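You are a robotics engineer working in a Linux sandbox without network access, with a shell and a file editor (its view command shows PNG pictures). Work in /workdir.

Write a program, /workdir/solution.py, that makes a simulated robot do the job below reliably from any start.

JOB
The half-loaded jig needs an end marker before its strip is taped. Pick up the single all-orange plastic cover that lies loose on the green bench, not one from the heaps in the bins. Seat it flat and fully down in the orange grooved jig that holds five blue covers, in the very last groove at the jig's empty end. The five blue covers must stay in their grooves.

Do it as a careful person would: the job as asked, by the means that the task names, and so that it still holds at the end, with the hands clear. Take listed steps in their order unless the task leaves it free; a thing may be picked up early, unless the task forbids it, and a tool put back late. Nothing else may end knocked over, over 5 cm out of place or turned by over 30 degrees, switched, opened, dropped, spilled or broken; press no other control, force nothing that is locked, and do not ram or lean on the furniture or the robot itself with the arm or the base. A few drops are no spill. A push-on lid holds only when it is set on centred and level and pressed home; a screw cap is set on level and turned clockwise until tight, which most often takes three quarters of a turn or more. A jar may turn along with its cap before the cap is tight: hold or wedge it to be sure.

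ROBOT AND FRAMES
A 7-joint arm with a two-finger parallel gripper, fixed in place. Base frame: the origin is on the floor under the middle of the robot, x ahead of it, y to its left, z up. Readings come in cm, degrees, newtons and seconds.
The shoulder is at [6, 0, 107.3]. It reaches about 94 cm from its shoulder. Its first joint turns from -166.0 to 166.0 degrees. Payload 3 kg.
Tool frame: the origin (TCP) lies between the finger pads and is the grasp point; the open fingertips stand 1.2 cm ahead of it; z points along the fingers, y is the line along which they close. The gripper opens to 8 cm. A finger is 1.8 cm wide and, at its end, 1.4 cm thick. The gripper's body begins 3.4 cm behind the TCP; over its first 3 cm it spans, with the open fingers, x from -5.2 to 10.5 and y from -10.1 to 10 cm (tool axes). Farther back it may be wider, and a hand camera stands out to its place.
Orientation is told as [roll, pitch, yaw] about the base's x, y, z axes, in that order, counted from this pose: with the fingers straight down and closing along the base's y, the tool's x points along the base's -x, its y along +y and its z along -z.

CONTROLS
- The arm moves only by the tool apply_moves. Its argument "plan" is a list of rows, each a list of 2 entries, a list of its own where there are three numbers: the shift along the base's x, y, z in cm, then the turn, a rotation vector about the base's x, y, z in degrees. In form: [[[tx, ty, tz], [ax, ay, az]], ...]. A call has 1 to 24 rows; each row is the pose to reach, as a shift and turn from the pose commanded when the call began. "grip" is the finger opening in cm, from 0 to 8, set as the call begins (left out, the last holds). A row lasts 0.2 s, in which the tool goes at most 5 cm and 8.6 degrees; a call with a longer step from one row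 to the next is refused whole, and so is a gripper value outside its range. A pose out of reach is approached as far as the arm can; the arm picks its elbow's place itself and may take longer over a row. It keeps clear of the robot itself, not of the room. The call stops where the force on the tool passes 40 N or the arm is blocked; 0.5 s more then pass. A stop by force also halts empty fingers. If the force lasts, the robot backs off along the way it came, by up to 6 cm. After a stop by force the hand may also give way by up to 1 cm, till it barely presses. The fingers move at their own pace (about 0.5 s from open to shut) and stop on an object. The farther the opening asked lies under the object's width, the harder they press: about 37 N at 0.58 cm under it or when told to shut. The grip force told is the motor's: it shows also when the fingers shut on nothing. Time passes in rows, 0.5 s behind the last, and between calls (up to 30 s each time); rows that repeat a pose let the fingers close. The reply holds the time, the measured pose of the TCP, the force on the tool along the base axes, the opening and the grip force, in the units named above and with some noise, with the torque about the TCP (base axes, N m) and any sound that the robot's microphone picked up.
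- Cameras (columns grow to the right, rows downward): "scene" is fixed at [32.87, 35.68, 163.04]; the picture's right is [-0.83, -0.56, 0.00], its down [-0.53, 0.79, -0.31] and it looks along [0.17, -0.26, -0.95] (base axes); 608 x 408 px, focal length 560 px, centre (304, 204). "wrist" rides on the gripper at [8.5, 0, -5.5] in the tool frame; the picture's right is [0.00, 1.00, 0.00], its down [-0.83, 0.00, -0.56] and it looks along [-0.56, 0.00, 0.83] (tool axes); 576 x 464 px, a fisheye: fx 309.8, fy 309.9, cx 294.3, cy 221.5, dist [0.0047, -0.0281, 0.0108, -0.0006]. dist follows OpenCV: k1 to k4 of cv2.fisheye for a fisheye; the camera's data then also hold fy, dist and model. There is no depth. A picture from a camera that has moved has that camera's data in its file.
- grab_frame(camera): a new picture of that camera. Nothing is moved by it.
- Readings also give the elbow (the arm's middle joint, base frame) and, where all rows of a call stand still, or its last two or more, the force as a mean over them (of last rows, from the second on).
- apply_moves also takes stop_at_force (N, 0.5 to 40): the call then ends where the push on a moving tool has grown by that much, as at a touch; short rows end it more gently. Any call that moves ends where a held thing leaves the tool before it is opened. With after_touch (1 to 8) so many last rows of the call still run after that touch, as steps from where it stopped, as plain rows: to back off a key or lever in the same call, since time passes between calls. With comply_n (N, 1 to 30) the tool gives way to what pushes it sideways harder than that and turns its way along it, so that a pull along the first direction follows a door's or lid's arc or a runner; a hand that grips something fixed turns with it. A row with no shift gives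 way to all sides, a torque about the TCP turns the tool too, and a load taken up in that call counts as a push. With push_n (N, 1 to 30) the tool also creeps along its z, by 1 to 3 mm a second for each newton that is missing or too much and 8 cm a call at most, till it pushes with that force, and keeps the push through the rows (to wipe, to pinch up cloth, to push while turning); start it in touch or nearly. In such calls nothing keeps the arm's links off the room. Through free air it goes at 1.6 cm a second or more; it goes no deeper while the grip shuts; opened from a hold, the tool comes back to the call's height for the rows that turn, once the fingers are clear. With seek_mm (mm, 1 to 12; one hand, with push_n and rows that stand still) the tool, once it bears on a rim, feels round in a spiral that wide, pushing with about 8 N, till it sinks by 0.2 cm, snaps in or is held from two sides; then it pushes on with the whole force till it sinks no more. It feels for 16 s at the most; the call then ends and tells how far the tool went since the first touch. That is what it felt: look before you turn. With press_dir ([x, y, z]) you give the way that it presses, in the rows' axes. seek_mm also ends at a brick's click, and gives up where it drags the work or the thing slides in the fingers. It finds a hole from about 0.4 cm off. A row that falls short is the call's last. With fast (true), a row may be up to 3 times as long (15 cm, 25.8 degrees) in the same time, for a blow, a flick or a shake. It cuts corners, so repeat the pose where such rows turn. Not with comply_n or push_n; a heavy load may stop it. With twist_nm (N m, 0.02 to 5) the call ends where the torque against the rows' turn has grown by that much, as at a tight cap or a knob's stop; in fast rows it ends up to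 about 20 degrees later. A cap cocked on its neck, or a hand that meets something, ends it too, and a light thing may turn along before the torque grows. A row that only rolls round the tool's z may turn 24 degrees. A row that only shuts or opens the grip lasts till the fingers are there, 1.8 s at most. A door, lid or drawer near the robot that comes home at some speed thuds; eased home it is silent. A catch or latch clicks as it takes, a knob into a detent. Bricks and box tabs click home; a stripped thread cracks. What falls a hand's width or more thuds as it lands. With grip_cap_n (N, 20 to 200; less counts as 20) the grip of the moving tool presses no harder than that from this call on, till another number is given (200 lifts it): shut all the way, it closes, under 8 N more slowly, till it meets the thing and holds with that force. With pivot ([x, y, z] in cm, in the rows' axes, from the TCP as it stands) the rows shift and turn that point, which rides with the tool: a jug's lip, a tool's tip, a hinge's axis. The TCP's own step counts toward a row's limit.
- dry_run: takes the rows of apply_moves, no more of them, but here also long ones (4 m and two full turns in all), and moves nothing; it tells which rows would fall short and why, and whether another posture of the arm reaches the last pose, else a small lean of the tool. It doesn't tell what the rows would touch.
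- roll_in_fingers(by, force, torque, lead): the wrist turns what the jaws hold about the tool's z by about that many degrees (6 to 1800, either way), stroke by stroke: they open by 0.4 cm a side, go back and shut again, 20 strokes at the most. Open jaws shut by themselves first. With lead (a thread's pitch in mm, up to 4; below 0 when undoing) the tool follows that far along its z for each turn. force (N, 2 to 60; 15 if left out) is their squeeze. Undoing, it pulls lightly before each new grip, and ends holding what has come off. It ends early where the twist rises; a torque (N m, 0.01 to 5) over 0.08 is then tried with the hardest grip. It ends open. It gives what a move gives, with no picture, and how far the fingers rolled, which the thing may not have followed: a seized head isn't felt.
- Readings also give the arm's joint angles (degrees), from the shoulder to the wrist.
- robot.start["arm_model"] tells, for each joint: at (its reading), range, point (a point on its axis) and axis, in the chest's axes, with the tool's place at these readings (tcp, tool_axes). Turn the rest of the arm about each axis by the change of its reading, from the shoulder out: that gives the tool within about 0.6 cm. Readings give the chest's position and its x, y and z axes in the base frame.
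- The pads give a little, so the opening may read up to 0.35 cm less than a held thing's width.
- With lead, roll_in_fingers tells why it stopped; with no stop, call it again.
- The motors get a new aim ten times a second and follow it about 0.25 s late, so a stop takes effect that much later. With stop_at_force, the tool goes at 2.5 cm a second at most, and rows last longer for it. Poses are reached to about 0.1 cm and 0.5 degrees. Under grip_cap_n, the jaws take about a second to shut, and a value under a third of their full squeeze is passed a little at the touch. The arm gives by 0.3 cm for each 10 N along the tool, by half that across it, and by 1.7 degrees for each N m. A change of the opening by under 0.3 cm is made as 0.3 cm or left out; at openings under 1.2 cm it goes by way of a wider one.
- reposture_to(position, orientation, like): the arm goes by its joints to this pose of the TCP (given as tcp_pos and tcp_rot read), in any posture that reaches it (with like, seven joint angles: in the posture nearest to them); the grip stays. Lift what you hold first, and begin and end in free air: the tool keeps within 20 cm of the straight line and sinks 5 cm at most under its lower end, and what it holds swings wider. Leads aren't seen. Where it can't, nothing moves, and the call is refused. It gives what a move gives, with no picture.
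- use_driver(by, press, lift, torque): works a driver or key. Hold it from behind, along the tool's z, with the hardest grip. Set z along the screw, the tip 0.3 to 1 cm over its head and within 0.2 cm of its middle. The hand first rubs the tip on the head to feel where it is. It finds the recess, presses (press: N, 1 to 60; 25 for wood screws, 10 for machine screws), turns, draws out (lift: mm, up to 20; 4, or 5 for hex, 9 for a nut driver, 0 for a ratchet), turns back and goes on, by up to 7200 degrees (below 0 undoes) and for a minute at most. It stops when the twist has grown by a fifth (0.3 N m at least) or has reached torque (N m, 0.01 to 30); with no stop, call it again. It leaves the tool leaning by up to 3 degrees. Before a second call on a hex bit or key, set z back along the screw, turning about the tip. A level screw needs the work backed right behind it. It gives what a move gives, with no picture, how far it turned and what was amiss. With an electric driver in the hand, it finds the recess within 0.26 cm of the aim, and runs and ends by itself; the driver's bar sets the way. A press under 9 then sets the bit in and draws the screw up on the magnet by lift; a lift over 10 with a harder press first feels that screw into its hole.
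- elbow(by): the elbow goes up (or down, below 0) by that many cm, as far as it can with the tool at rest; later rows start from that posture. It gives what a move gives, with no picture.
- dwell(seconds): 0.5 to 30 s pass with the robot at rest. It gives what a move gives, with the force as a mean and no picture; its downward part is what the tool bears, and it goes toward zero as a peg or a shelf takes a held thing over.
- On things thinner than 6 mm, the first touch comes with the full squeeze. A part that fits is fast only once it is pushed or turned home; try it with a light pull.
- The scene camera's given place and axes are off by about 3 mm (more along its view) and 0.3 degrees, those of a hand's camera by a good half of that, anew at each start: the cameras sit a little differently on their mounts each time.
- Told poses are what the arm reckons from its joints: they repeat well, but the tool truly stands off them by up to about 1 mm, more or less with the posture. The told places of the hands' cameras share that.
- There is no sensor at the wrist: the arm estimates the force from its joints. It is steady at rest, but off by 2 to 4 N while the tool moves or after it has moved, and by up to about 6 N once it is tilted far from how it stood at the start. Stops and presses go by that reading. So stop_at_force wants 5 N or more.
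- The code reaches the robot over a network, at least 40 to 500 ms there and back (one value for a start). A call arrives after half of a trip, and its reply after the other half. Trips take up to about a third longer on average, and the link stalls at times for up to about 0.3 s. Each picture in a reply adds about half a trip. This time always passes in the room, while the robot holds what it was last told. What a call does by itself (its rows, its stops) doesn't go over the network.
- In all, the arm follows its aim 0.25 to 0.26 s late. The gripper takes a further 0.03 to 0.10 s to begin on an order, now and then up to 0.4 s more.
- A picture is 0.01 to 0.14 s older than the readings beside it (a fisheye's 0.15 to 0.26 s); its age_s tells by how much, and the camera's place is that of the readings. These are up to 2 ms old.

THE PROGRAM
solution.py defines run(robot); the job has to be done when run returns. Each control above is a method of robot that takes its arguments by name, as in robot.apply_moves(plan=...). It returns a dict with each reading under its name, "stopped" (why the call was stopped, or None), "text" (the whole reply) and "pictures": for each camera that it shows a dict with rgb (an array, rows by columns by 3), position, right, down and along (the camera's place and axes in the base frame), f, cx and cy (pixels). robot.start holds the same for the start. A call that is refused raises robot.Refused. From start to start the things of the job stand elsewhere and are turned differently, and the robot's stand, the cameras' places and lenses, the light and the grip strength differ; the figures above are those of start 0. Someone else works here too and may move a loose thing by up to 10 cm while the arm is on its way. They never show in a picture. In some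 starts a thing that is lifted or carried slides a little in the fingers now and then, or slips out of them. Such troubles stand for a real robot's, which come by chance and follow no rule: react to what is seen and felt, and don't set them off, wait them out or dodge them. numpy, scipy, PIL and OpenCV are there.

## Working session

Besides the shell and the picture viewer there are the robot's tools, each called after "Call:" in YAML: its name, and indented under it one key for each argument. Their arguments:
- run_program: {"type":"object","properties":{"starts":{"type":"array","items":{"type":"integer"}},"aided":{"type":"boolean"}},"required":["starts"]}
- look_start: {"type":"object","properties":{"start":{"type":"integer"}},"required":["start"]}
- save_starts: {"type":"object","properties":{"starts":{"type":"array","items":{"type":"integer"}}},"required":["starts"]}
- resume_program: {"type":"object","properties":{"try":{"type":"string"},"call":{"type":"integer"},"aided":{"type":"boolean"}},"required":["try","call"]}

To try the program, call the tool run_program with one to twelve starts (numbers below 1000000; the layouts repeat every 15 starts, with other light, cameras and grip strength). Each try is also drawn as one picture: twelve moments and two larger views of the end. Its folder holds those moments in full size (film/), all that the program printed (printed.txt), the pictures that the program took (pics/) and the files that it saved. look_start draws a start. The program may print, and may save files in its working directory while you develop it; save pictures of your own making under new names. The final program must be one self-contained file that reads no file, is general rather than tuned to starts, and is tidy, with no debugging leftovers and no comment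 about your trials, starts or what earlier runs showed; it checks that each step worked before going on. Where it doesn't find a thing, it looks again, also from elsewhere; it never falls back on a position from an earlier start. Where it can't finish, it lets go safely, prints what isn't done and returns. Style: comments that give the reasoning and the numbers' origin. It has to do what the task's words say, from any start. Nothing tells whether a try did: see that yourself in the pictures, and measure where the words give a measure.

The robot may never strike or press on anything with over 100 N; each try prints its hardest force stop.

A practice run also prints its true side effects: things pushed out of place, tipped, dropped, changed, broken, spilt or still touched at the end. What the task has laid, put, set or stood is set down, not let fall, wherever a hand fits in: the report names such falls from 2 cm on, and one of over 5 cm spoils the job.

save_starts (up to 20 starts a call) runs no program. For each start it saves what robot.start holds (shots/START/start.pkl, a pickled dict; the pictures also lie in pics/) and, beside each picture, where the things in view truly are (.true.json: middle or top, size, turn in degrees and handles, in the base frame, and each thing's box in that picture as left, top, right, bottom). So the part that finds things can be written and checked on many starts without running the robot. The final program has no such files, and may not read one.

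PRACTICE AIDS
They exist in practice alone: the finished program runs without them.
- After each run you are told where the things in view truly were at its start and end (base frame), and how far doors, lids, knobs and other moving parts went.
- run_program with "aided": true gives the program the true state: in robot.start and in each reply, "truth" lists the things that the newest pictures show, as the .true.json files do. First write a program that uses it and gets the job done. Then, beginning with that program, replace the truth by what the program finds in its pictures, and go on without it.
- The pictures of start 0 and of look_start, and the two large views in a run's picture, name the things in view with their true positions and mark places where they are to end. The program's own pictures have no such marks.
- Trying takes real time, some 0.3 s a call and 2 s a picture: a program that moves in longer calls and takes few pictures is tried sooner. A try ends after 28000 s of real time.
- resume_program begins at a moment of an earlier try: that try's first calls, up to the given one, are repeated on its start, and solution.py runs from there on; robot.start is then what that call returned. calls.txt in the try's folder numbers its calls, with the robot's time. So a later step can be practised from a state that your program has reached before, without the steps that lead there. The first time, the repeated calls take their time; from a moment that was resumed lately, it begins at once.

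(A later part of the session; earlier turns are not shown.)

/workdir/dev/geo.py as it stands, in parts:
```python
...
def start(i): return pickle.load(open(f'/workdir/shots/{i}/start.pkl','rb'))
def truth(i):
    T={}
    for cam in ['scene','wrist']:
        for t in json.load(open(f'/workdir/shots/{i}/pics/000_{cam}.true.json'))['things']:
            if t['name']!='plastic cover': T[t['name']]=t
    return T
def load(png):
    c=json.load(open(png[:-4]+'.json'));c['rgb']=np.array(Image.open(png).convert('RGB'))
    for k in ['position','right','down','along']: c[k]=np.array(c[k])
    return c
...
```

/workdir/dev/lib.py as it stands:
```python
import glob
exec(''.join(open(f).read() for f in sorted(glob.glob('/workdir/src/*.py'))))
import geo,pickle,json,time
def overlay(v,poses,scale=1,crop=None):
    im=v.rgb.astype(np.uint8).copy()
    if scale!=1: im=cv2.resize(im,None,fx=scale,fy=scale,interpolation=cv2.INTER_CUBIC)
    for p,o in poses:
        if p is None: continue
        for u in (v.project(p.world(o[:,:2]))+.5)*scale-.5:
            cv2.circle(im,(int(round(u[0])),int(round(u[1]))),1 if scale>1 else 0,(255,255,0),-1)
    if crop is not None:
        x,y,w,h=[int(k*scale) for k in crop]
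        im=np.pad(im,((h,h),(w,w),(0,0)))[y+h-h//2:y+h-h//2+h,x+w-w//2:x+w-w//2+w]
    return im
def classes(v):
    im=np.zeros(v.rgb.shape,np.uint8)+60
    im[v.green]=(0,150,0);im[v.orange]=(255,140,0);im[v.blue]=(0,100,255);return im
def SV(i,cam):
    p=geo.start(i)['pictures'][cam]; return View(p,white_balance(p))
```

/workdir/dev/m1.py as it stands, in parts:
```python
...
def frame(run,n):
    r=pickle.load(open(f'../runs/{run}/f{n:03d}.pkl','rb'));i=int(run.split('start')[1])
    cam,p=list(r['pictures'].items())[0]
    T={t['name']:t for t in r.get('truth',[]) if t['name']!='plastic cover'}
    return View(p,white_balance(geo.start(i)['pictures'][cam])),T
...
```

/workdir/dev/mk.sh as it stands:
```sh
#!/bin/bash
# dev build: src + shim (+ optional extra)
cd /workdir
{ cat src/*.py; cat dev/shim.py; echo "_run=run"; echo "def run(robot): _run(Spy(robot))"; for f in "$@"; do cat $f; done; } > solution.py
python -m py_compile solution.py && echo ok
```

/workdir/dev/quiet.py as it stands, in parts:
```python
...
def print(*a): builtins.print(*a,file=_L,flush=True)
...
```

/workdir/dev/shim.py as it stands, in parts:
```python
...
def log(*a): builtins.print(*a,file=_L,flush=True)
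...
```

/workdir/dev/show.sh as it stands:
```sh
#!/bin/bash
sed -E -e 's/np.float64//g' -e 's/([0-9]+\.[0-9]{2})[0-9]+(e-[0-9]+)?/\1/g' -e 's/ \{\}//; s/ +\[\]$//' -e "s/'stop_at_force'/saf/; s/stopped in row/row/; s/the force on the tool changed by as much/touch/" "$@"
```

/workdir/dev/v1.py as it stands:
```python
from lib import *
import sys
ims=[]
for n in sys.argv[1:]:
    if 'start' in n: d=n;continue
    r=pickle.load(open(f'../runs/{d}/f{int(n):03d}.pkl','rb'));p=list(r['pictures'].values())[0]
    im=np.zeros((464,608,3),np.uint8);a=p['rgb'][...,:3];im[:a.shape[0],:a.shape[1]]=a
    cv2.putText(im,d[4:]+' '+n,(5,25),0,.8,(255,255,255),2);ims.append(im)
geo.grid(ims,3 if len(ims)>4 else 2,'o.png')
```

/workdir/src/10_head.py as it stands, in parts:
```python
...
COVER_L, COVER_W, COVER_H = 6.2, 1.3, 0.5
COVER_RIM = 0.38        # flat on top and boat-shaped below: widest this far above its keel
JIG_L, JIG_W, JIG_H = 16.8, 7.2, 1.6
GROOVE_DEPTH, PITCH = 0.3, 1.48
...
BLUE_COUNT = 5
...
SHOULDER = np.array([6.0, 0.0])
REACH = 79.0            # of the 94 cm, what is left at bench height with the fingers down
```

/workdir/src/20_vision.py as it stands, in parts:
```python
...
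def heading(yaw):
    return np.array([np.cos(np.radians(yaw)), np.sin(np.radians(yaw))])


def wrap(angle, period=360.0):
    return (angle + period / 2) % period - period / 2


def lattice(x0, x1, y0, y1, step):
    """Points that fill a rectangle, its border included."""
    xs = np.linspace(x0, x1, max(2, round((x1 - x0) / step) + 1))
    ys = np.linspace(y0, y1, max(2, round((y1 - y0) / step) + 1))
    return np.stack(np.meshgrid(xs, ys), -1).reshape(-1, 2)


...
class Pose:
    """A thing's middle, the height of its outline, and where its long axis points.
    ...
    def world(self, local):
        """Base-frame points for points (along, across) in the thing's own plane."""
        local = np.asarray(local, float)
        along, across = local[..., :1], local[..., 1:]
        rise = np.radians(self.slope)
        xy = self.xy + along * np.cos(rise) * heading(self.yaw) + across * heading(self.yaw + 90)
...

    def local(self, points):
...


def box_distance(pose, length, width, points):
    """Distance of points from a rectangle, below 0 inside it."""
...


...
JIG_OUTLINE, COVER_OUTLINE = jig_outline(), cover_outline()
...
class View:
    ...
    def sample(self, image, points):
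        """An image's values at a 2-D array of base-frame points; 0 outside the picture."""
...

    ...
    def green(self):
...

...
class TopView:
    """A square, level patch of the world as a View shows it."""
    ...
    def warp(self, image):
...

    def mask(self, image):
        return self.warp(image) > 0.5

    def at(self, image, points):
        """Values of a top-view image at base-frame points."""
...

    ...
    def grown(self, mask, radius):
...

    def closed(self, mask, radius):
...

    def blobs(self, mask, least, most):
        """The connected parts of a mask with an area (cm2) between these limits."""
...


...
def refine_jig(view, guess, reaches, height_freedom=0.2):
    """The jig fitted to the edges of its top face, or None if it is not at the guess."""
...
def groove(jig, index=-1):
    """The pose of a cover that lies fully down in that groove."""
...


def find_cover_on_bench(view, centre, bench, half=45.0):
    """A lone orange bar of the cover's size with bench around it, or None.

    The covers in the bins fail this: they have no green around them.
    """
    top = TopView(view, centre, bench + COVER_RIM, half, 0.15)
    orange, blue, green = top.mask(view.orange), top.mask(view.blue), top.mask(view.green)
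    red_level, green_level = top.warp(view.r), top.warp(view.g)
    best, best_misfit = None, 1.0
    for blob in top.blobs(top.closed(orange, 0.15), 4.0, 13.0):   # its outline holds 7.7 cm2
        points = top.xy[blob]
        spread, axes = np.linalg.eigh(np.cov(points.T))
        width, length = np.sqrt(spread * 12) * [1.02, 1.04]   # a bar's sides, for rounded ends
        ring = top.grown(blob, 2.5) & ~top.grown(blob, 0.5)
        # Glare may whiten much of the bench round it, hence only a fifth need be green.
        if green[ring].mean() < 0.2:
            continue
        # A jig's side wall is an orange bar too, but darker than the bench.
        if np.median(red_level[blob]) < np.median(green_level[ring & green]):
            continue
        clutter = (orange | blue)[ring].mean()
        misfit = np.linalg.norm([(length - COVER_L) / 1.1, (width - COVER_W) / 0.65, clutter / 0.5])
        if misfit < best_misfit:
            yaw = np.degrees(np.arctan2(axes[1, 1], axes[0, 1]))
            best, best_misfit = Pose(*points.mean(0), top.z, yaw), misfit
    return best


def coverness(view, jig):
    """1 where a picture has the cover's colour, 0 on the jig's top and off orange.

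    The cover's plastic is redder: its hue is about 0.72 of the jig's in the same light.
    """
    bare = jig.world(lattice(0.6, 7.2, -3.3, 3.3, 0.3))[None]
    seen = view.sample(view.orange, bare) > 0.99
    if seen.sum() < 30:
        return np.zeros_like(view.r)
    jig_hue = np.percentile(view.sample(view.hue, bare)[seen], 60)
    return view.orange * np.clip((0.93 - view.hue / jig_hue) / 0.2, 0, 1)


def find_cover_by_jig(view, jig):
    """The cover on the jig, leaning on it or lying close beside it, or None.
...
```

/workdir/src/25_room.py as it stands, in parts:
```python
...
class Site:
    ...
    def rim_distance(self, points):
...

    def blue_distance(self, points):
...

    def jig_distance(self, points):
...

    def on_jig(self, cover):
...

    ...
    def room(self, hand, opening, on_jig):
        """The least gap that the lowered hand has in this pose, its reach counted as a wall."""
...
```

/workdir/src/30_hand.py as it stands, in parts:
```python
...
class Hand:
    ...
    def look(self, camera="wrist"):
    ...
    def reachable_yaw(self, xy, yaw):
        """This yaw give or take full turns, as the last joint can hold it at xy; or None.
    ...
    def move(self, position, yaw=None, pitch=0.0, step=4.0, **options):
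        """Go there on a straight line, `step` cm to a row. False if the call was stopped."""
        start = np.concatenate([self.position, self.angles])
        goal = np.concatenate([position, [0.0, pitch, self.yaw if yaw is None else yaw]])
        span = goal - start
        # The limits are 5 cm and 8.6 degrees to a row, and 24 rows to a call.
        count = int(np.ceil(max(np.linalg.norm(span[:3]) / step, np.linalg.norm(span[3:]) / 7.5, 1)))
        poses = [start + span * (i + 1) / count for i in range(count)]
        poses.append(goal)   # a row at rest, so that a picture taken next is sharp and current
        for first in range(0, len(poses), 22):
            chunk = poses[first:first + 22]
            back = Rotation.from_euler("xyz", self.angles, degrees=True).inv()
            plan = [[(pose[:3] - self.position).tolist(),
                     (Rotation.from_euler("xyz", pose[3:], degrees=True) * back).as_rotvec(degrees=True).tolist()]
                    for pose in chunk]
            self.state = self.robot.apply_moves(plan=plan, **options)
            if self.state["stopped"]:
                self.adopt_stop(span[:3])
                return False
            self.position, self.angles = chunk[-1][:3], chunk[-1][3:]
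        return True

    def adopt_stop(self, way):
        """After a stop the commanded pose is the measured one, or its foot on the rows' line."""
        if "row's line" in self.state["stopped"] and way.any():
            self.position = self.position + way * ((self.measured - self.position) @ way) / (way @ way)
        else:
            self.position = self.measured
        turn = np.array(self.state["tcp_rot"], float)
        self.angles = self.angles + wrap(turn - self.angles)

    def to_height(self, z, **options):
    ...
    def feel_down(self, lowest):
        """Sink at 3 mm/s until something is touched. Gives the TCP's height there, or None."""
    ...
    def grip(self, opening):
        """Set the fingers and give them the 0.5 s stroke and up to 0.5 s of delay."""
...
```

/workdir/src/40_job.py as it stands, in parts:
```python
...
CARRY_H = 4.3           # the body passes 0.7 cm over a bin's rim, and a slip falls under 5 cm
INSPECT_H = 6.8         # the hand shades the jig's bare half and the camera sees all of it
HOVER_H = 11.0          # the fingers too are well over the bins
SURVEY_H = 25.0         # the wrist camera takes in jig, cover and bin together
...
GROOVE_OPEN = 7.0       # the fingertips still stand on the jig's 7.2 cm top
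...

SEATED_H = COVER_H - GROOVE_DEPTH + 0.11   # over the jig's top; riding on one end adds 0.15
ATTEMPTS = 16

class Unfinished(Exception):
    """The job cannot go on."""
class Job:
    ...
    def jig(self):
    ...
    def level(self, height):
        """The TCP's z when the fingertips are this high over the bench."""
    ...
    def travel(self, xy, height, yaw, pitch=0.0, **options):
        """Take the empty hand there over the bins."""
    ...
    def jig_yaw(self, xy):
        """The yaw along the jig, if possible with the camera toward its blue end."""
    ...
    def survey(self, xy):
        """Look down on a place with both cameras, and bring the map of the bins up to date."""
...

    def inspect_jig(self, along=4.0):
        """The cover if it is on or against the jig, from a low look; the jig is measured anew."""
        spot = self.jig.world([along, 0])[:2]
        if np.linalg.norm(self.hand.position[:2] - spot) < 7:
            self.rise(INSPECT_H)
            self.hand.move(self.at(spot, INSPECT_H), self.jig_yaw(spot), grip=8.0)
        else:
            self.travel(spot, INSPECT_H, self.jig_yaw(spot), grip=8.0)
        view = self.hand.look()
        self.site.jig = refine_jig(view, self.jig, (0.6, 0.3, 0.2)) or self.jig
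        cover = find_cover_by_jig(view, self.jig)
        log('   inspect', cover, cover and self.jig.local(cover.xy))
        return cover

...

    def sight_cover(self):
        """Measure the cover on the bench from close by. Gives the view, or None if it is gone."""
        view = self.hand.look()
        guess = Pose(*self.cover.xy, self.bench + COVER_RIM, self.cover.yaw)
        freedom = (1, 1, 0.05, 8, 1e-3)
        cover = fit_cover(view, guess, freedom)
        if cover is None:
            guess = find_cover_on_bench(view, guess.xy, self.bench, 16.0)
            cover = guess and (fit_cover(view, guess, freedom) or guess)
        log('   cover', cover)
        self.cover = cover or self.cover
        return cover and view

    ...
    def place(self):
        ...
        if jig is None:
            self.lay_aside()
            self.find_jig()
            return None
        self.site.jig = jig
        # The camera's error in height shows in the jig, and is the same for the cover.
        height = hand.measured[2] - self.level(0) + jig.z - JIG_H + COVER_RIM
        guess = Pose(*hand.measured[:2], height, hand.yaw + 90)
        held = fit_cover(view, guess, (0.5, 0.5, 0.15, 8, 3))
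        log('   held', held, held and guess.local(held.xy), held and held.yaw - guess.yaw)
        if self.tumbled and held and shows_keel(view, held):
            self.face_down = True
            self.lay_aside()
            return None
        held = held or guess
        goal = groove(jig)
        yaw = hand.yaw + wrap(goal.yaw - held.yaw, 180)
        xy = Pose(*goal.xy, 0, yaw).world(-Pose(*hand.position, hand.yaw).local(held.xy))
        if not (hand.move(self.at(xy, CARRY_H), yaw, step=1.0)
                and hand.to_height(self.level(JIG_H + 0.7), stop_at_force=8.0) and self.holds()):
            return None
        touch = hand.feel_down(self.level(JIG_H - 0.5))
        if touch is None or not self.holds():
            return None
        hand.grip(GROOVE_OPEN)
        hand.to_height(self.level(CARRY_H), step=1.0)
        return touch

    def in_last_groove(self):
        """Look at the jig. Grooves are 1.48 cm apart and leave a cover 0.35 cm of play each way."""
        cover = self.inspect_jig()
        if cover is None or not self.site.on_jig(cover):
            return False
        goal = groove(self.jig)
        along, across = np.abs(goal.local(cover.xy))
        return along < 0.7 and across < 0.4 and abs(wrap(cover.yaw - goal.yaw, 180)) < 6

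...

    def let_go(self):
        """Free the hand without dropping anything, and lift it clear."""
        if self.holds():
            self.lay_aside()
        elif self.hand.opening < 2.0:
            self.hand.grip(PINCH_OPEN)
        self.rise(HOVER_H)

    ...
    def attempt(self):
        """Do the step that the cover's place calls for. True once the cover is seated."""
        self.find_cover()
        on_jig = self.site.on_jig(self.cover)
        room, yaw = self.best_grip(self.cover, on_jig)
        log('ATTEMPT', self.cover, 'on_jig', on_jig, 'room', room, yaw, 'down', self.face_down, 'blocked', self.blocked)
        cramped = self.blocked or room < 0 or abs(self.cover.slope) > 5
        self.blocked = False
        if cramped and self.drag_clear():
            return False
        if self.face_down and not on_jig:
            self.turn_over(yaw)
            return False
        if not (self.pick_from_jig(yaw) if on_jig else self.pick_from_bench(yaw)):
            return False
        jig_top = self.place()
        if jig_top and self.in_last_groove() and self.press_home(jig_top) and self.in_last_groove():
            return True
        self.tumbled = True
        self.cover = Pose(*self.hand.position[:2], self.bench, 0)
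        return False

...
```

```bash
cd /workdir; head -32 runs/015_start5/log.txt | bash dev/show.sh | cut -c1-200; echo; tail -n +12 runs/015_start21/log.txt | bash dev/show.sh | cut -c1-200 | head -60; grep -v "^  \[" runs/015_start19/log.txt runs/015_start22/log.txt -h | bash dev/show.sh | cut -c1-200
```

```text
  [1] look scene T [40.0, 65.6, 76.2] y5 t0 z[76.0, 76.5] rel(9.9,-18.6)
  [2] t=5 [22.39, 65.39, 102.17] [0.0, -0.2, 145.5] F [-1.0, 1.0, -0.2] w 7.99 0.0 {'grip': 8.0}
  [3] look wrist T [40.0, 65.6, 76.2] y5 t0 z[76.0, 76.5] rel(9.9,-18.6)
  [4] look scene T [40.0, 65.6, 76.2] y5 t0 z[76.0, 76.5] rel(9.9,-18.6)
   jig Pose(x=(24.85), y=(64.26), z=(77.61), yaw=(145.28), slope=(-5.89))
  [5] t=8 [40.28, 64.93, 102.21] [0.1, -0.2, 145.5] F [-1.2, 0.1, -0.6] w 7.99 0.0 {'grip': 8.0}
  [6] look wrist T [40.0, 65.6, 76.2] y5 t0 z[76.0, 76.5] rel(9.9,-18.6)
  [7] look scene T [40.0, 65.6, 76.2] y5 t0 z[76.0, 76.5] rel(9.9,-18.6)
  [8] t=10 [46.52, 67.87, 102.23] [-0.1, -0.2, 145.5] F [-0.2, 1.8, 0.0] w 7.99 0.0 {'grip': 8.0}
  [9] look wrist T [40.0, 65.6, 76.2] y5 t0 z[76.0, 76.5] rel(9.9,-18.6)
  [10] look scene T [40.0, 65.6, 76.2] y5 t0 z[76.0, 76.5] rel(9.9,-18.6)
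ATTEMPT Pose(x=(26.55), y=(58.64), z=(76.39), yaw=(145.17), slope=0.0) on_jig False room -1.10 235.17 down False blocked False
   DRAG None
  [11] t=15 [4.05, 48.04, 88.27] [-0.1, 0.2, -125.1] F [-0.6, 0.1, -0.2] w 7.59 0.1 {'grip': 7.6}
  [12] look wrist T [40.0, 65.6, 76.2] y5 t0 z[76.0, 76.5] rel(9.9,-18.6)
   cover None
MOVED
  [13] t=18 [4.1, 48.01, 102.25] [-0.1, -0.1, 145.1] F [-1.4, -0.8, -0.2] w 7.99 0.0 {'grip': 8.0}
  [14] look wrist T [40.0, 65.6, 76.2] y5 t0 z[76.0, 76.5] rel(9.9,-18.6)
  [15] look scene T [40.0, 65.6, 76.2] y5 t0 z[76.0, 76.5] rel(9.9,-18.6)
  [16] t=20 [17.82, 54.33, 102.25] [0.0, -0.1, 145.2] F [-1.1, -0.2, -1.1] w 7.99 0.1 {'grip': 8.0}
  [17] look wrist T [40.0, 65.6, 76.2] y5 t0 z[76.0, 76.5] rel(9.9,-18.6)
  [18] look scene T [40.0, 65.6, 76.2] y5 t0 z[76.0, 76.5] rel(9.9,-18.6)
ATTEMPT Pose(x=(40.40), y=(65.56), z=(76.39), yaw=(-174.28), slope=0.0) on_jig False room 2.05 95.71 down False blocked False
  [19] t=23 [17.86, 54.96, 88.23] [0.0, 0.1, 95.7] F [-0.6, 0.2, 0.1] w 7.59 0.1 {'grip': 7.6}
  [20] look wrist T [40.0, 65.6, 76.2] y5 t0 z[76.0, 76.5] rel(9.9,-18.6)
   cover Pose(x=(40.44), y=(65.49), z=(76.39), yaw=(-173.53), slope=0.0)
  [21] t=25 [17.95, 54.95, 88.23] [0.0, 0.1, 96.3] F [-0.9, -0.8, -0.2] w 7.59 0.1
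  [22] t=28 [17.95, 54.91, 81.55] [0.0, 0.1, 96.2] F [-0.1, 0.4, 0.4] w 7.59 0.1 {saf: 8.0}
  [23] look wrist T [40.0, 65.6, 76.2] y5 t0 z[76.0, 76.5] rel(9.9,-18.6)
   cover None
MOVED

   cover Pose(x=(40.91), y=(63.15), z=(76.33), yaw=(169.74), slope=(8.35))
  [10] t=14 [40.88, 63.15, 88.16] [0.2, 0.1, 79.5] F [-0.5, 2.4, -1.3] w 7.59 0.1
  [11] t=18 [40.89, 63.15, 81.5] [0.2, 0.1, 79.5] F [-1.1, 1.6, -0.1] w 7.59 0.1 {saf: 8.0}
  [12] look wrist T [41.0, 63.2, 76.2] y170 t0 z[76.0, 76.5] rel(11.4,-24.8)
   cover Pose(x=(40.92), y=(63.22), z=(76.35), yaw=(169.41), slope=(4.99))
  [13] t=19 [40.88, 63.14, 81.5] [0.2, 0.1, 79.5] F [-1.1, 1.6, -0.1] w 7.59 0.1
  [14] t=22 [40.9, 63.21, 78.1] [0.2, 0.1, 79.5] F [0.4, 1.4, -0.3] w 7.59 0.1 {saf: 8.0}
  [15] look wrist T [41.0, 63.2, 76.2] y170 t0 z[76.0, 76.5] rel(11.4,-24.8)
   cover Pose(x=(40.91), y=(63.24), z=(76.32), yaw=(169.59), slope=(4.80))
  [16] t=23 [40.9, 63.22, 78.11] [0.2, 0.1, 79.5] F [0.3, 1.4, -0.2] w 7.59 0.1
  [17] t=27 [40.9, 63.23, 77.26] [0.1, 0.1, 79.5] F [-0.6, -0.6, 0.6] w 7.59 0.1 {saf: 6.0} row 19: touch
  [18] look wrist T [41.0, 63.2, 76.2] y170 t0 z[76.0, 76.5] rel(11.4,-24.8)
   cover Pose(x=(40.94), y=(63.21), z=(76.35), yaw=(169.27), slope=(1.79))
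  [19] t=29 [40.92, 63.22, 77.27] [0.1, 0.1, 79.4] F [-0.4, 0.5, -0.9] w 6.05 36.4 {'grip': 0.0}
  [20] t=31 [40.92, 63.22, 81.53] [0.1, 0.1, 79.4] F [0.9, 0.2, -2.2] w 6.05 35.2
  [21] t=35 [22.04, 69.92, 81.53] [0.0, 0.1, 145.3] F [1.9, -0.3, -0.9] w 6.05 36.2
  [22] t=37 [13.2, 68.59, 81.5] [0.0, 0.1, 145.2] F [0.9, 0.3, 0.3] w 6.05 36.0
  [23] look wrist T [13.2, 68.6, 80.6] y-125 t0 z[80.3, 80.9] rel(-0.1,1.0)
   jig Pose(x=(19.44), y=(64.26), z=(77.60), yaw=(145.37), slope=(-1.69))
   held Pose(x=(13.15), y=(68.59), z=(80.72), yaw=(239.38), slope=(2.72)) [ 0.02 -0.04 ] 4.10
  [24] t=38 [13.96, 68.07, 81.5] [-0.1, 0.0, 141.5] F [0.7, -0.4, -1.2] w 6.05 36.4
  [25] t=40 [14.02, 68.05, 79.5] [-0.1, 0.0, 141.5] F [0.9, 0.7, 0.6] w 6.05 35.7 {saf: 8.0}
  [26] t=44 [14.01, 68.15, 78.82] [0.0, 0.0, 141.5] F [0.7, 0.3, -0.3] w 6.05 36.3 {saf: 6.0} row 17: touch
  [27] t=46 [14.02, 68.15, 78.82] [0.0, 0.0, 141.5] F [0.7, 0.1, -0.3] w 7.04 0.2 {'grip': 7.0}
  [28] t=47 [13.99, 68.05, 81.52] [0.0, 0.0, 141.5] F [0.1, -0.7, -1.3] w 7.04 0.0
  [29] t=48 [14.01, 68.02, 84.06] [0.0, 0.0, 141.5] F [-1.0, 0.1, -0.8] w 7.04 0.2
  [30] t=49 [16.19, 66.51, 84.07] [-0.1, 0.1, 145.3] F [0.6, 0.3, -0.8] w 8.01 0.0 {'grip': 8.0}
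  [31] look wrist T [14.0, 68.1, 77.6] y-125 t0 z[77.3, 77.8] rel(-0.1,0.1)
   inspect None None
  [32] t=51 [16.18, 66.51, 88.27] [-0.1, 0.1, 145.3] F [-1.1, 2.0, -1.0] w 8.01 0.1
  [33] t=53 [16.14, 66.52, 102.29] [-0.1, 0.1, 145.3] F [0.5, 2.0, -0.7] w 8.01 0.0 {'grip': 8.0}
  [34] look wrist T [14.0, 68.1, 77.6] y-125 t0 z[77.3, 77.8] rel(-0.1,0.1)
  [35] look scene T [14.0, 68.1, 77.6] y-125 t0 z[77.3, 77.8] rel(-0.1,0.1)
  [36] t=55 [27.72, 62.57, 102.27] [-0.1, 0.1, 145.3] F [-0.6, 2.5, -0.3] w 8.01 0.0 {'grip': 8.0}
  [37] look wrist T [14.0, 68.1, 77.6] y-125 t0 z[77.3, 77.8] rel(-0.1,0.1)
  [38] look scene T [14.0, 68.1, 77.6] y-125 t0 z[77.3, 77.8] rel(-0.1,0.1)
ATTEMPT Pose(x=(27.69), y=(62.55), z=(76.44), yaw=(131.89), slope=0.0) on_jig False room -0.42 221.89 down False blocked False
   DRAG (Pose(x=(29.10), y=(60.98), z=0, yaw=(150.0), slope=0.0), array([3., 1.]))
  [39] t=57 [29.09, 60.98, 88.25] [0.1, -0.1, 149.9] F [2.1, 2.7, -1.2] w 0.0 26.2 {'grip': 0.0}
  [40] t=62 [29.09, 61.02, 78.61] [0.1, -0.1, 149.9] F [1.4, 2.8, 0.0] w 0.0 25.8 {saf: 8.0}
  [41] t=67 [29.08, 61.02, 77.42] [0.1, -0.1, 149.9] F [2.0, 0.8, 0.5] w 0.0 25.8 {saf: 6.0}
  [42] t=69 [29.08, 61.02, 77.42] [0.1, -0.1, 149.9] F [2.0, 0.9, 0.4] w 3.5 0.1 {'grip': 3.5}
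  [43] t=70 [29.12, 60.99, 88.24] [-0.2, -0.1, 149.9] F [0.6, 1.1, -0.4] w 3.5 0.1
  [44] t=72 [27.71, 62.58, 102.25] [-0.2, 0.2, 145.3] F [1.6, 0.4, -2.1] w 7.99 0.1 {'grip': 8.0}
  [45] look wrist T [14.0, 68.1, 77.6] y-125 t0 z[77.3, 77.8] rel(-0.1,0.1)
  [46] look scene T [14.0, 68.1, 77.6] y-125 t0 z[77.3, 77.8] rel(-0.1,0.1)
  [47] t=75 [16.14, 66.5, 88.21] [-0.2, -0.1, 145.3] F [1.5, 1.2, -0.5] w 7.99 0.0 {'grip': 8.0}
  [48] t=76 [16.19, 66.5, 84.06] [-0.2, -0.1, 145.3] F [1.1, -1.6, -0.3] w 7.99 0.1
  [49] look wrist T [14.0, 68.1, 77.6] y-125 t0 z[77.3, 77.8] rel(-0.1,0.1)
   inspect None None
  [50] t=78 [20.31, 63.7, 84.05] [-0.2, -0.1, 145.3] F [0.8, -0.1, -0.7] w 7.99 0.1 {'grip': 8.0}
  [51] look wrist T [14.0, 68.1, 77.6] y-125 t0 z[77.3, 77.8] rel(-0.1,0.1)
   inspect None None
  [52] t=79 [20.33, 63.67, 88.27] [-0.2, -0.1, 145.3] F [1.5, 0.7, -2.0] w 7.99 0.0
  [53] t=81 [14.52, 71.64, 102.22] [-0.1, -0.1, 145.3] F [0.2, -0.4, 1.1] w 7.99 0.0 {'grip': 8.0}
  [54] look wrist T [14.0, 68.1, 77.6] y-125 t0 z[77.3, 77.8] rel(-0.1,0.1)
  [55] look scene T [14.0, 68.1, 77.6] y-125 t0 z[77.3, 77.8] rel(-0.1,0.1)
  [56] t=84 [18.64, 49.39, 102.27] [-0.2, -0.2, 145.2] F [1.3, 2.1, -0.4] w 7.99 0.1 {'grip': 8.0}
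  [57] look wrist T [14.0, 68.1, 77.6] y-125 t0 z[77.3, 77.8] rel(-0.1,0.1)
  [58] look scene T [14.0, 68.1, 77.6] y-125 t0 z[77.3, 77.8] rel(-0.1,0.1)
   jig Pose(x=(55.75), y=(28.42), z=(77.43), yaw=(100.43), slope=(-5.38))
ATTEMPT Pose(x=(67.11), y=(19.80), z=(76.21), yaw=(142.47), slope=0.0) on_jig False room 1.85 52.47 down False blocked False
   cover Pose(x=(67.32), y=(19.68), z=(76.20), yaw=(142.68), slope=(8.43))
   cover Pose(x=(67.34), y=(19.69), z=(76.20), yaw=(142.62), slope=(2.42))
   cover Pose(x=(67.37), y=(19.72), z=(76.20), yaw=(142.83), slope=(1.45))
   cover Pose(x=(67.31), y=(19.64), z=(76.27), yaw=(142.96), slope=(1.03))
   jig Pose(x=(55.69), y=(28.34), z=(77.50), yaw=(100.45), slope=(-1.54))
   held Pose(x=(54.32), y=(35.81), z=(80.72), yaw=(190.70), slope=(1.23)) [0.07 0.11] 0.27
   inspect Pose(x=(54.48), y=(34.76), z=(77.69), yaw=(9.0), slope=0.0) [6.51 0.02]
   PRESS 1.59 0.23
   inspect Pose(x=(54.50), y=(34.73), z=(77.71), yaw=(9.0), slope=0.0) [6.51 0.02]
   jig Pose(x=(14.92), y=(59.46), z=(77.59), yaw=(145.59), slope=(-3.08))
ATTEMPT Pose(x=(28.84), y=(60.58), z=(76.37), yaw=(106.74), slope=0.0) on_jig False room 2.83 196.74 down False blocked False
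   cover Pose(x=(28.59), y=(60.77), z=(76.35), yaw=(106.78), slope=(-1.72))
   cover Pose(x=(28.57), y=(60.77), z=(76.33), yaw=(106.54), slope=(4.67))
   cover Pose(x=(28.55), y=(60.73), z=(76.33), yaw=(106.47), slope=(-4.22))
   cover Pose(x=(28.51), y=(60.74), z=(76.29), yaw=(106.52), slope=(1.12))
   jig Pose(x=(14.85), y=(59.35), z=(77.62), yaw=(145.53), slope=(-2.22))
   held Pose(x=(8.71), y=(63.96), z=(81.06), yaw=(232.81), slope=(2.00)) [-0.18 -0.00] -2.77
   inspect Pose(x=(9.61), y=(63.06), z=(77.80), yaw=(54.0), slope=0.0) [ 6.46 -0.05]
   PRESS 1.59 0.24
   inspect Pose(x=(9.55), y=(63.04), z=(77.81), yaw=(57.0), slope=0.0) [6.54e+00 5.61]
```

```bash
cd /workdir/dev; python v1.py 015_start5 6 7 9 015_start21 23 31 37
```

```text
(no output)
```

View /workdir/dev/o.png

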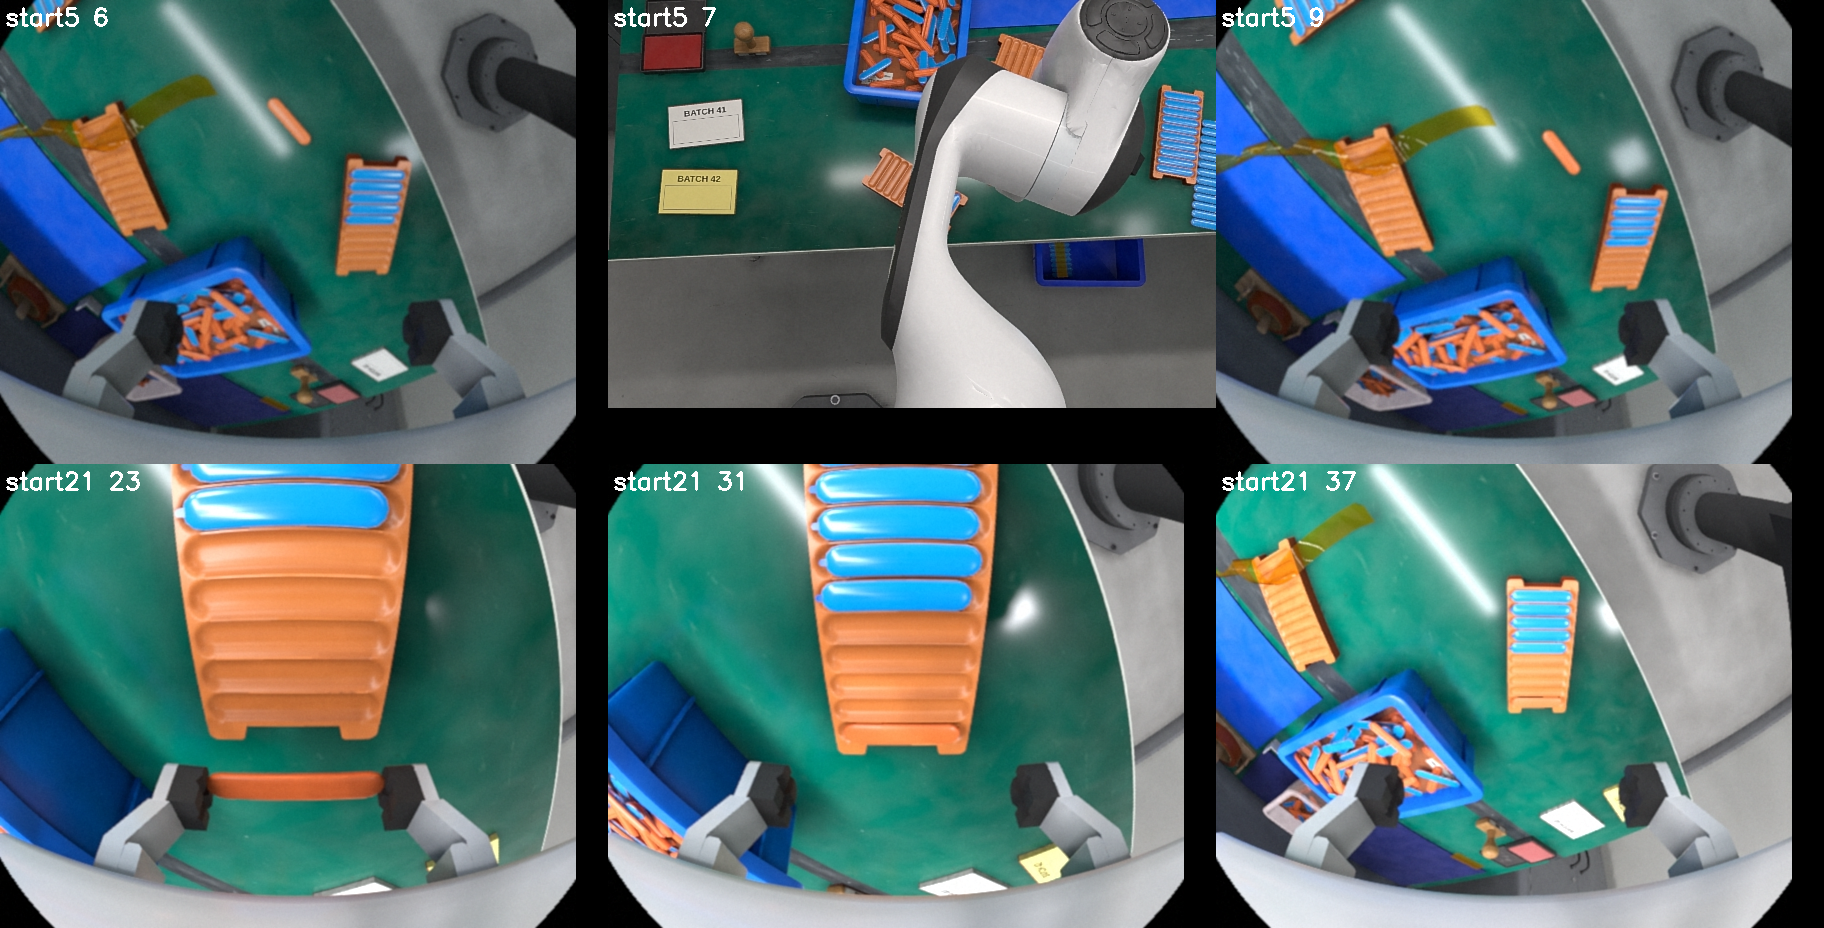

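```bash
cd /workdir/dev; cat > d1.py <<'E'
from m1 import *
import lib,inspect
src=open('../src/20_vision.py').read();a=src.index('def find_cover_on_bench');b=src.index('def coverness')
exec(src[a:b].replace("        if misfit < best_misfit:","        print('   cand',points.mean(0).round(1),round(length,1),round(width,1),round(clutter,2),round(green[ring].mean(),2),round(misfit,2))\n        if misfit < best_misfit:"))
for run,n,c in [('015_start5',6,(40,65)),('015_start5',7,(40,65)),('015_start5',9,(69,78)),('015_start5',10,(69,78)),('015_start21',34,(16,66)),('015_start21',35,(16,66)),('015_start21',37,(27,62))]:
    v,T=frame(run,n);print(run,n);find_cover_on_bench(v,c,76,45)
v,T=frame('015_start21',31);jig=refine_jig(v,Pose(19.5,64.3,77.6,145.4),(.6,.3))
P=jig.world(lattice(0.6,8,-2,2,.15)).reshape(28,50,3)
np.set_printoptions(linewidth=250,suppress=True)
print(v.sample(v.hue,P).mean(0).round(2))
for k in range(3): print(v.sample(np.asarray(v.cam['rgb'])[...,k],P).mean(0).round().astype(int))
E
python d1.py
```

```text
015_start5 6
   cand [40.3 65.5] 6.3 1.6 0.0 0.72 0.49
   cand [69.3 78.8] 7.2 1.6 0.14 0.59 1.1
015_start5 7
015_start5 9
   cand [40.2 65.4] 6.3 1.6 0.0 1.0 0.48
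   cand [68.7 77.5] 9.8 1.5 0.18 0.58 3.31
015_start5 10
   cand [26.5 58.6] 6.4 1.0 0.38 0.3 0.91
   cand [69.4 64.4] 9.9 3.1 0.51 0.31 4.43
   cand [41.5 65. ] 3.8 1.6 0.0 0.53 2.24
015_start21 34
015_start21 35
   cand [27.7 62.6] 5.5 1.6 0.13 0.45 0.78
   cand [-13.8  63.4] 9.2 3.0 0.04 0.28 3.84
015_start21 37
[  0.24   0.24   0.25   0.25   0.24   0.24   0.24   0.23   0.24   0.24   0.24   0.25   0.25   0.25   0.24   0.24   0.24   0.24   0.25   0.27   0.27   0.29   0.29   0.27   0.25   0.25   0.24   0.24   0.25   0.25   0.26   0.28   0.27   0.26   0.25
   0.24   0.19   0.2    0.27   0.27   0.25   0.25   0.25   0.25   0.25   0.24   0.28   0.56 393.6  375.38]
[227 233 243 242 236 232 226 190 212 223 232 241 248 245 242 240 233 232 247 251 251 252 251 247 243 242 229 235 245 246 245 251 250 247 246 247 197 238 255 254 254 254 255 255 255 254 238 138  55  44]
[132 137 148 147 146 143 140 105 120 128 135 142 153 149 148 148 138 132 145 152 154 164 166 156 152 151 132 135 143 145 147 164 163 154 151 151  97 132 169 159 153 151 150 150 149 148 149 117  99 105]
[ 74  77  92  91  95  95  94  54  63  69  73  80  95  92  95  97  81  68  76  84  86 103 110 100  98  97  73  70  77  79  83 108 109  99  96  95  48  84 117 100  88  84  83  83  82  81  92  82  79  88]
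```

```bash
cd /workdir; python - <<'E'
s=open('src/20_vision.py').read()
a=s.index('def find_cover_on_bench');b=s.index('def coverness')
s=s[:a]+'''def find_cover_on_bench(view, centre, bench, jig=None, half=45.0):
    """A lone orange bar of the cover's size with bench around it, or None.

    The covers in the bins fail this: they have no green around them.
    """
    top = TopView(view, centre, bench + COVER_RIM, half, 0.15)
    orange, blue, green = top.mask(view.orange), top.mask(view.blue), top.mask(view.green)
    red_level, green_level = top.warp(view.r), top.warp(view.g)
    pictured = np.pad(top.mask(np.ones_like(view.r))[1:-1, 1:-1], 1)
    best, best_misfit = None, 1.0
    for blob in top.blobs(top.closed(orange, 0.15), 4.0, 13.0):   # its outline holds 7.7 cm2
        points = top.xy[blob]
        middle = points.mean(0)
        edge = top.grown(blob, 0.5) & ~blob
        ring = top.grown(blob, 2.5) & ~blob & ~edge
        # Parts of jigs make orange bars too: where cut off, beside blue covers, or as
        # side walls, which are darker than the bench. Glare may whiten much of the
        # bench, hence only a fifth of it need be green.
        if (not pictured[edge].all() or blue[edge].mean() > 0.15 or green[ring].mean() < 0.2
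                or np.median(red_level[blob]) < np.median(green_level[ring & green])
                or jig and box_distance(jig, JIG_L, JIG_W, middle) < 0.6):
            continue
        spread, axes = np.linalg.eigh(np.cov(points.T))
        width, length = np.sqrt(spread * 12) * [1.02, 1.04]   # a bar's sides, for rounded ends
        # Blur and the cover's own side add about 0.2 cm to its width.
        misfit = np.linalg.norm([(length - COVER_L) / 1.1, (width - COVER_W - 0.2) / 0.6,
                                 (orange | blue)[ring].mean() / 0.6, np.linalg.norm(middle - centre[:2]) / 80])
        if misfit < best_misfit:
            best, best_misfit = Pose(*middle, top.z, np.degrees(np.arctan2(axes[1, 1], axes[0, 1]))), misfit
    return best


'''+s[b:]
open('src/20_vision.py','w').write(s)

s=open('src/30_hand.py').read()
s=s.replace('''            if self.state["stopped"]:
                self.adopt_stop(span[:3])''','''            # A pose out of reach ends a call without a stop being told.
            if self.state["stopped"] or np.linalg.norm(self.measured - chunk[-1][:3]) > 0.8:
                self.adopt_stop(span[:3])''')
s=s.replace('''in self.state["stopped"] and''','''in (self.state["stopped"] or "") and''')
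s=s.replace('False if the call was stopped.','False if it did not get there.')
open('src/30_hand.py','w').write(s)

s=open('src/40_job.py').read()
s=s.replace('''INSPECT_H = 6.8         # the hand shades the jig's bare half and the camera sees all of it
''','')
a=s.index('    def inspect_jig');b=s.index('    def sight_cover')
s=s[:a]+'''    def inspect_jig(self, index=-1):
        """The cover if it is on or against the jig, as seen from low over that groove."""
        spot = groove(self.jig, index).xy
        if np.linalg.norm(self.hand.position[:2] - spot) < 1.0:
            self.hand.move(self.at(self.hand.position, CARRY_H), step=1.0)
            self.hand.move(self.at(spot, CARRY_H), self.jig_yaw(spot), grip=8.0)
        else:
            self.travel(spot, CARRY_H, self.jig_yaw(spot), grip=8.0)
        view = self.hand.look()
        self.site.jig = refine_jig(view, self.jig, (0.6, 0.3, 0.2)) or self.jig
        cover = find_cover_by_jig(view, self.jig)
        log('   inspect', cover, cover and self.jig.local(cover.xy))
        return cover

    def search_bench(self, xy):
        """The cover if it lies free on the bench, as seen from high over xy.

        A distant sighting counts only once the wrist camera has confirmed it from above.
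        """
        for _ in range(2):
            wrist, scene = self.survey(xy)
            cover = find_cover_on_bench(wrist, xy, self.bench, self.jig)
            if cover and np.linalg.norm(cover.xy - xy) < 13:
                return cover
            cover = cover or find_cover_on_bench(scene, xy, self.bench, self.jig)
            if cover is None:
                break
            xy = cover.xy
        return None

    def find_cover(self):
        """Seek the cover where it was last, then on the jig, then all round."""
        last = self.cover.xy if self.cover else self.jig.xy
        cover = self.search_bench(last) or self.inspect_jig() or self.inspect_jig(BLUE_COUNT)
        for bearing in range(0, 360, 60):
            spot = last + 16 * heading(self.jig.yaw + bearing)
            if cover is None and 35 < np.linalg.norm(spot - SHOULDER) < REACH:
                cover = self.search_bench(spot)
        if cover is None:
            raise Unfinished("the loose orange cover was not found")
        self.cover = cover

'''+s[b:]
s=s.replace("find_cover_on_bench(view, guess.xy, self.bench, 16.0)","find_cover_on_bench(view, guess.xy, self.bench, self.jig, 16.0)")
s=s.replace("(0.5, 0.5, 0.15, 8, 3))","(0.5, 0.5, 0.15, 1.0, 1.5))")
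s=s.replace('''        hand.grip(GROOVE_OPEN)
        hand.to_height(self.level(CARRY_H), step=1.0)
        return touch
''','''        hand.grip(GROOVE_OPEN)
        return touch
''')
a=s.index('    def in_last_groove');b=s.index('    def let_go')
s=s[:a]+'''    def looks_seated(self):
        """False if the cover is seen out of the last groove. In harsh light it may not show."""
        cover = self.inspect_jig()
        if cover is None:
            return True
        goal = groove(self.jig)
        along, across = np.abs(goal.local(cover.xy))
        # Grooves are 1.48 cm apart, and leave a cover 0.35 cm of play each way.
        return self.site.on_jig(cover) and along < 0.7 and across < 0.4 and abs(wrap(cover.yaw - goal.yaw, 180)) < 6

    def press_home(self, jig_top):
        """Press lightly on the last groove's middle. True if a cover lies fully down in it."""
        hand = self.hand
        hand.move(self.at(groove(self.jig).xy, CARRY_H), grip=0.0)
        hand.to_height(jig_top + 0.9, stop_at_force=8.0)
        top = hand.feel_down(jig_top - 0.3)
        log('   PRESS', jig_top - self.level(0), top and top - jig_top)
        # The cover then stands 0.2 cm proud; riding on an end adds 0.15, upside down 0.2.
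        return top is not None and abs(top - jig_top - (COVER_H - GROOVE_DEPTH)) < 0.11

'''+s[b:]
s=s.replace("self.in_last_groove()","self.looks_seated()")
s=s.replace('''SEATED_H = COVER_H - GROOVE_DEPTH + 0.11   # over the jig's top; riding on one end adds 0.15
''','')
open('src/40_job.py','w').write(s)
E
cd dev; cat > t5.py <<'E'
from m1 import *
# the bench finder on all saved starts and on all high frames of runs
bad=0;n=0;miss=0
for i in range(60):
    c=geo.truth(i).get('filmless cover')
    for cam in ('scene','wrist'):
        v=SV(i,cam);ctr=SV(i,'scene');ctr=ctr.position+ctr.axes[2]*(76-ctr.position[2])/ctr.axes[2][2]
        vis=any(t['name']=='filmless cover' for t in json.load(open(f'../shots/{i}/pics/000_{cam}.true.json'))['things'])
        p=find_cover_on_bench(v,ctr,76);n+=1
        if p and (not c or np.linalg.norm(p.xy-c['centre'][:2])>2): bad+=1;print('FALSE',i,cam,p.xy.round(1),vis)
        if vis and not p: miss+=1;print('miss',i,cam,end='; ')
print(n,bad,miss)
for d in sorted(glob.glob('../runs/01[245]_start*')):
    run=d.split('/')[-1]
    for f in sorted(glob.glob(d+'/f[0-9]*.pkl')):
        k=int(f[-7:-4]);v,T=frame(run,k);c=T.get('filmless cover');j=T.get('grooved jig number 2')
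        if v.position[2]<90: continue
        jig=j and Pose(*j['centre'][:2],77.6,j['yaw']+90)
        ctr=c['centre'][:2] if c else (j['centre'][:2] if j else v.position[:2])
        p=find_cover_on_bench(v,np.array(ctr),76,jig)
        if p and (not c or np.linalg.norm(p.xy-c['centre'][:2])>2): print('FALSE',run,k,p.xy.round(1),c and c['centre'],v.position[2])
        if c and c['foot_top_z'][1]<76.6 and not p and v.position[2]<130: print('miss',run,k,jig and box_distance(jig,JIG_L,JIG_W,Pose(*c['centre'],c['yaw']).world(COVER_OUTLINE[:,:2])).min().round(1),end='; ')
E
time python t5.py
```

```text
miss 5 wrist; miss 15 wrist; miss 28 wrist; miss 35 wrist; miss 37 wrist; miss 40 wrist; miss 45 wrist; miss 47 wrist; miss 53 wrist; miss 54 wrist; miss 55 wrist; 120 0 11
miss 014_start13 70 0.4; miss 014_start13 74 0.4; miss 014_start13 76 0.4; FALSE 014_start13 79 [-18.6  81.3] [14.1, 71.1, 76.2] 93.77
miss 014_start13 93 None; miss 014_start13 96 0.4; miss 014_start13 110 None; miss 014_start13 113 0.4; miss 014_start13 127 None; miss 014_start13 130 0.4; miss 014_start13 144 None; miss 014_start13 147 0.4; FALSE 014_start2 55 [-20.7  53.5] [20.5, 59.1, 77.4] 93.75
miss 014_start8 53 -0.1; miss 014_start8 57 -0.1; miss 014_start8 59 -0.1; miss 014_start8 62 -0.1; miss 014_start8 76 -0.1; miss 014_start8 79 -0.1; miss 014_start8 93 -0.1; miss 014_start8 96 -0.1; miss 014_start8 110 -0.1; miss 014_start8 113 -0.1; miss 014_start8 127 -0.1; miss 014_start8 130 -0.1; miss 015_start19 3 3.7; miss 015_start21 3 9.5; miss 015_start22 3 4.9; miss 015_start5 3 4.3; miss 015_start5 12 4.3; miss 015_start5 14 4.3; miss 015_start5 29 4.3; miss 015_start5 61 4.3; miss 015_start5 75 4.3; miss 015_start5 89 4.3; miss 015_start5 112 4.3; 
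real	0m43.590s
user	0m43.565s
sys	0m2.479s
```

```bash
cd /workdir; cat > dev/inj.py <<'E'
# dev: drop the cover at awkward places, K times, then let the job finish
ATTEMPTS=30
_carry=Job.carry
def _inj(self,xy,yaw):
    if not hasattr(self,'rng'):
        self.rng=np.random.default_rng(int(self.hand.robot.start['pictures']['wrist']['rgb'].sum())%100000+SEED);self.k=0
    if self.k>=K or self.face_down: return _carry(self,xy,yaw)
    self.k+=1;r=self.rng
    while True:
        p=self.jig.world([r.uniform(*ALONG),r.uniform(*ACROSS)])[:2];y=self.hand.reachable_yaw(p,self.jig.yaw+r.uniform(-TURN,TURN))
        if y is None: continue
        h=Pose(*p,0,y)
        if self.site.rim_distance(h.world(lattice(0,0,-5.4,5.4,1))).min()<1.6: continue
        if self.site.blue_distance(h.world(lattice(0,0,-3.1,3.1,1))).min()<1.5: continue
        if self.site.room(h,7.6,False)>0 and self.site.jig_distance(p)>2: continue
        break
    self.hand.to_height(self.level(CARRY_H));
    if self.site.rim_distance(p)<6.5:
        self.hand.move(self.at(self.hand.position,9.5));self.hand.move(self.at(p,9.5),y);self.hand.to_height(self.level(CARRY_H))
    else: _carry(self,p,y)
    log('INJECT',self.k,self.jig.local(p),y-self.jig.yaw)
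    self.hand.grip(8);self.hand.look()
    return False
Job.carry=_inj
E
echo "SEED=0;K=3;ALONG=(-10,9);ACROSS=(-14,0);TURN=90" > dev/p.py; bash dev/mk.sh dev/p.py dev/inj.py
cat > dev/sum.sh <<'E'
#!/bin/bash
# compact view of runs: decisions with the true state at each attempt
for d in "$@"; do echo "== $d"; python3 - $d <<'P'
import sys,re
last=''
for l in open(sys.argv[1]+'/log.txt'):
    l=l.rstrip().replace('np.float64','').replace('np.float32','')
    l=re.sub(r'-?\d\.\d+e-\d+','0',l);l=re.sub(r'(\d+\.\d)\d+',lambda m:'%.2f'%float(m.group(0)),l);l=re.sub(r'Pose|[xyz]=|yaw=|slope=|[()]|array','',l)
    if ' look ' in l: last=l.split('wrist')[-1].split('scene')[-1];n=l.split(']')[0].strip()+']';continue
    if l.startswith('  ['):
        if 'left the tool' in l or 'passe' in l or 'blocked' in l: print(l[:170])
        continue
    if l.startswith(('   cover','   jig')): continue
    if l.startswith('ATTEMPT'): print(n,l.replace('ATTEMPT','A').replace('False','-'),'|',last)
    else: print(l[:150])
P
tail -1 $d/printed.txt; done
E
chmod +x dev/sum.sh
```

```text
ok
```

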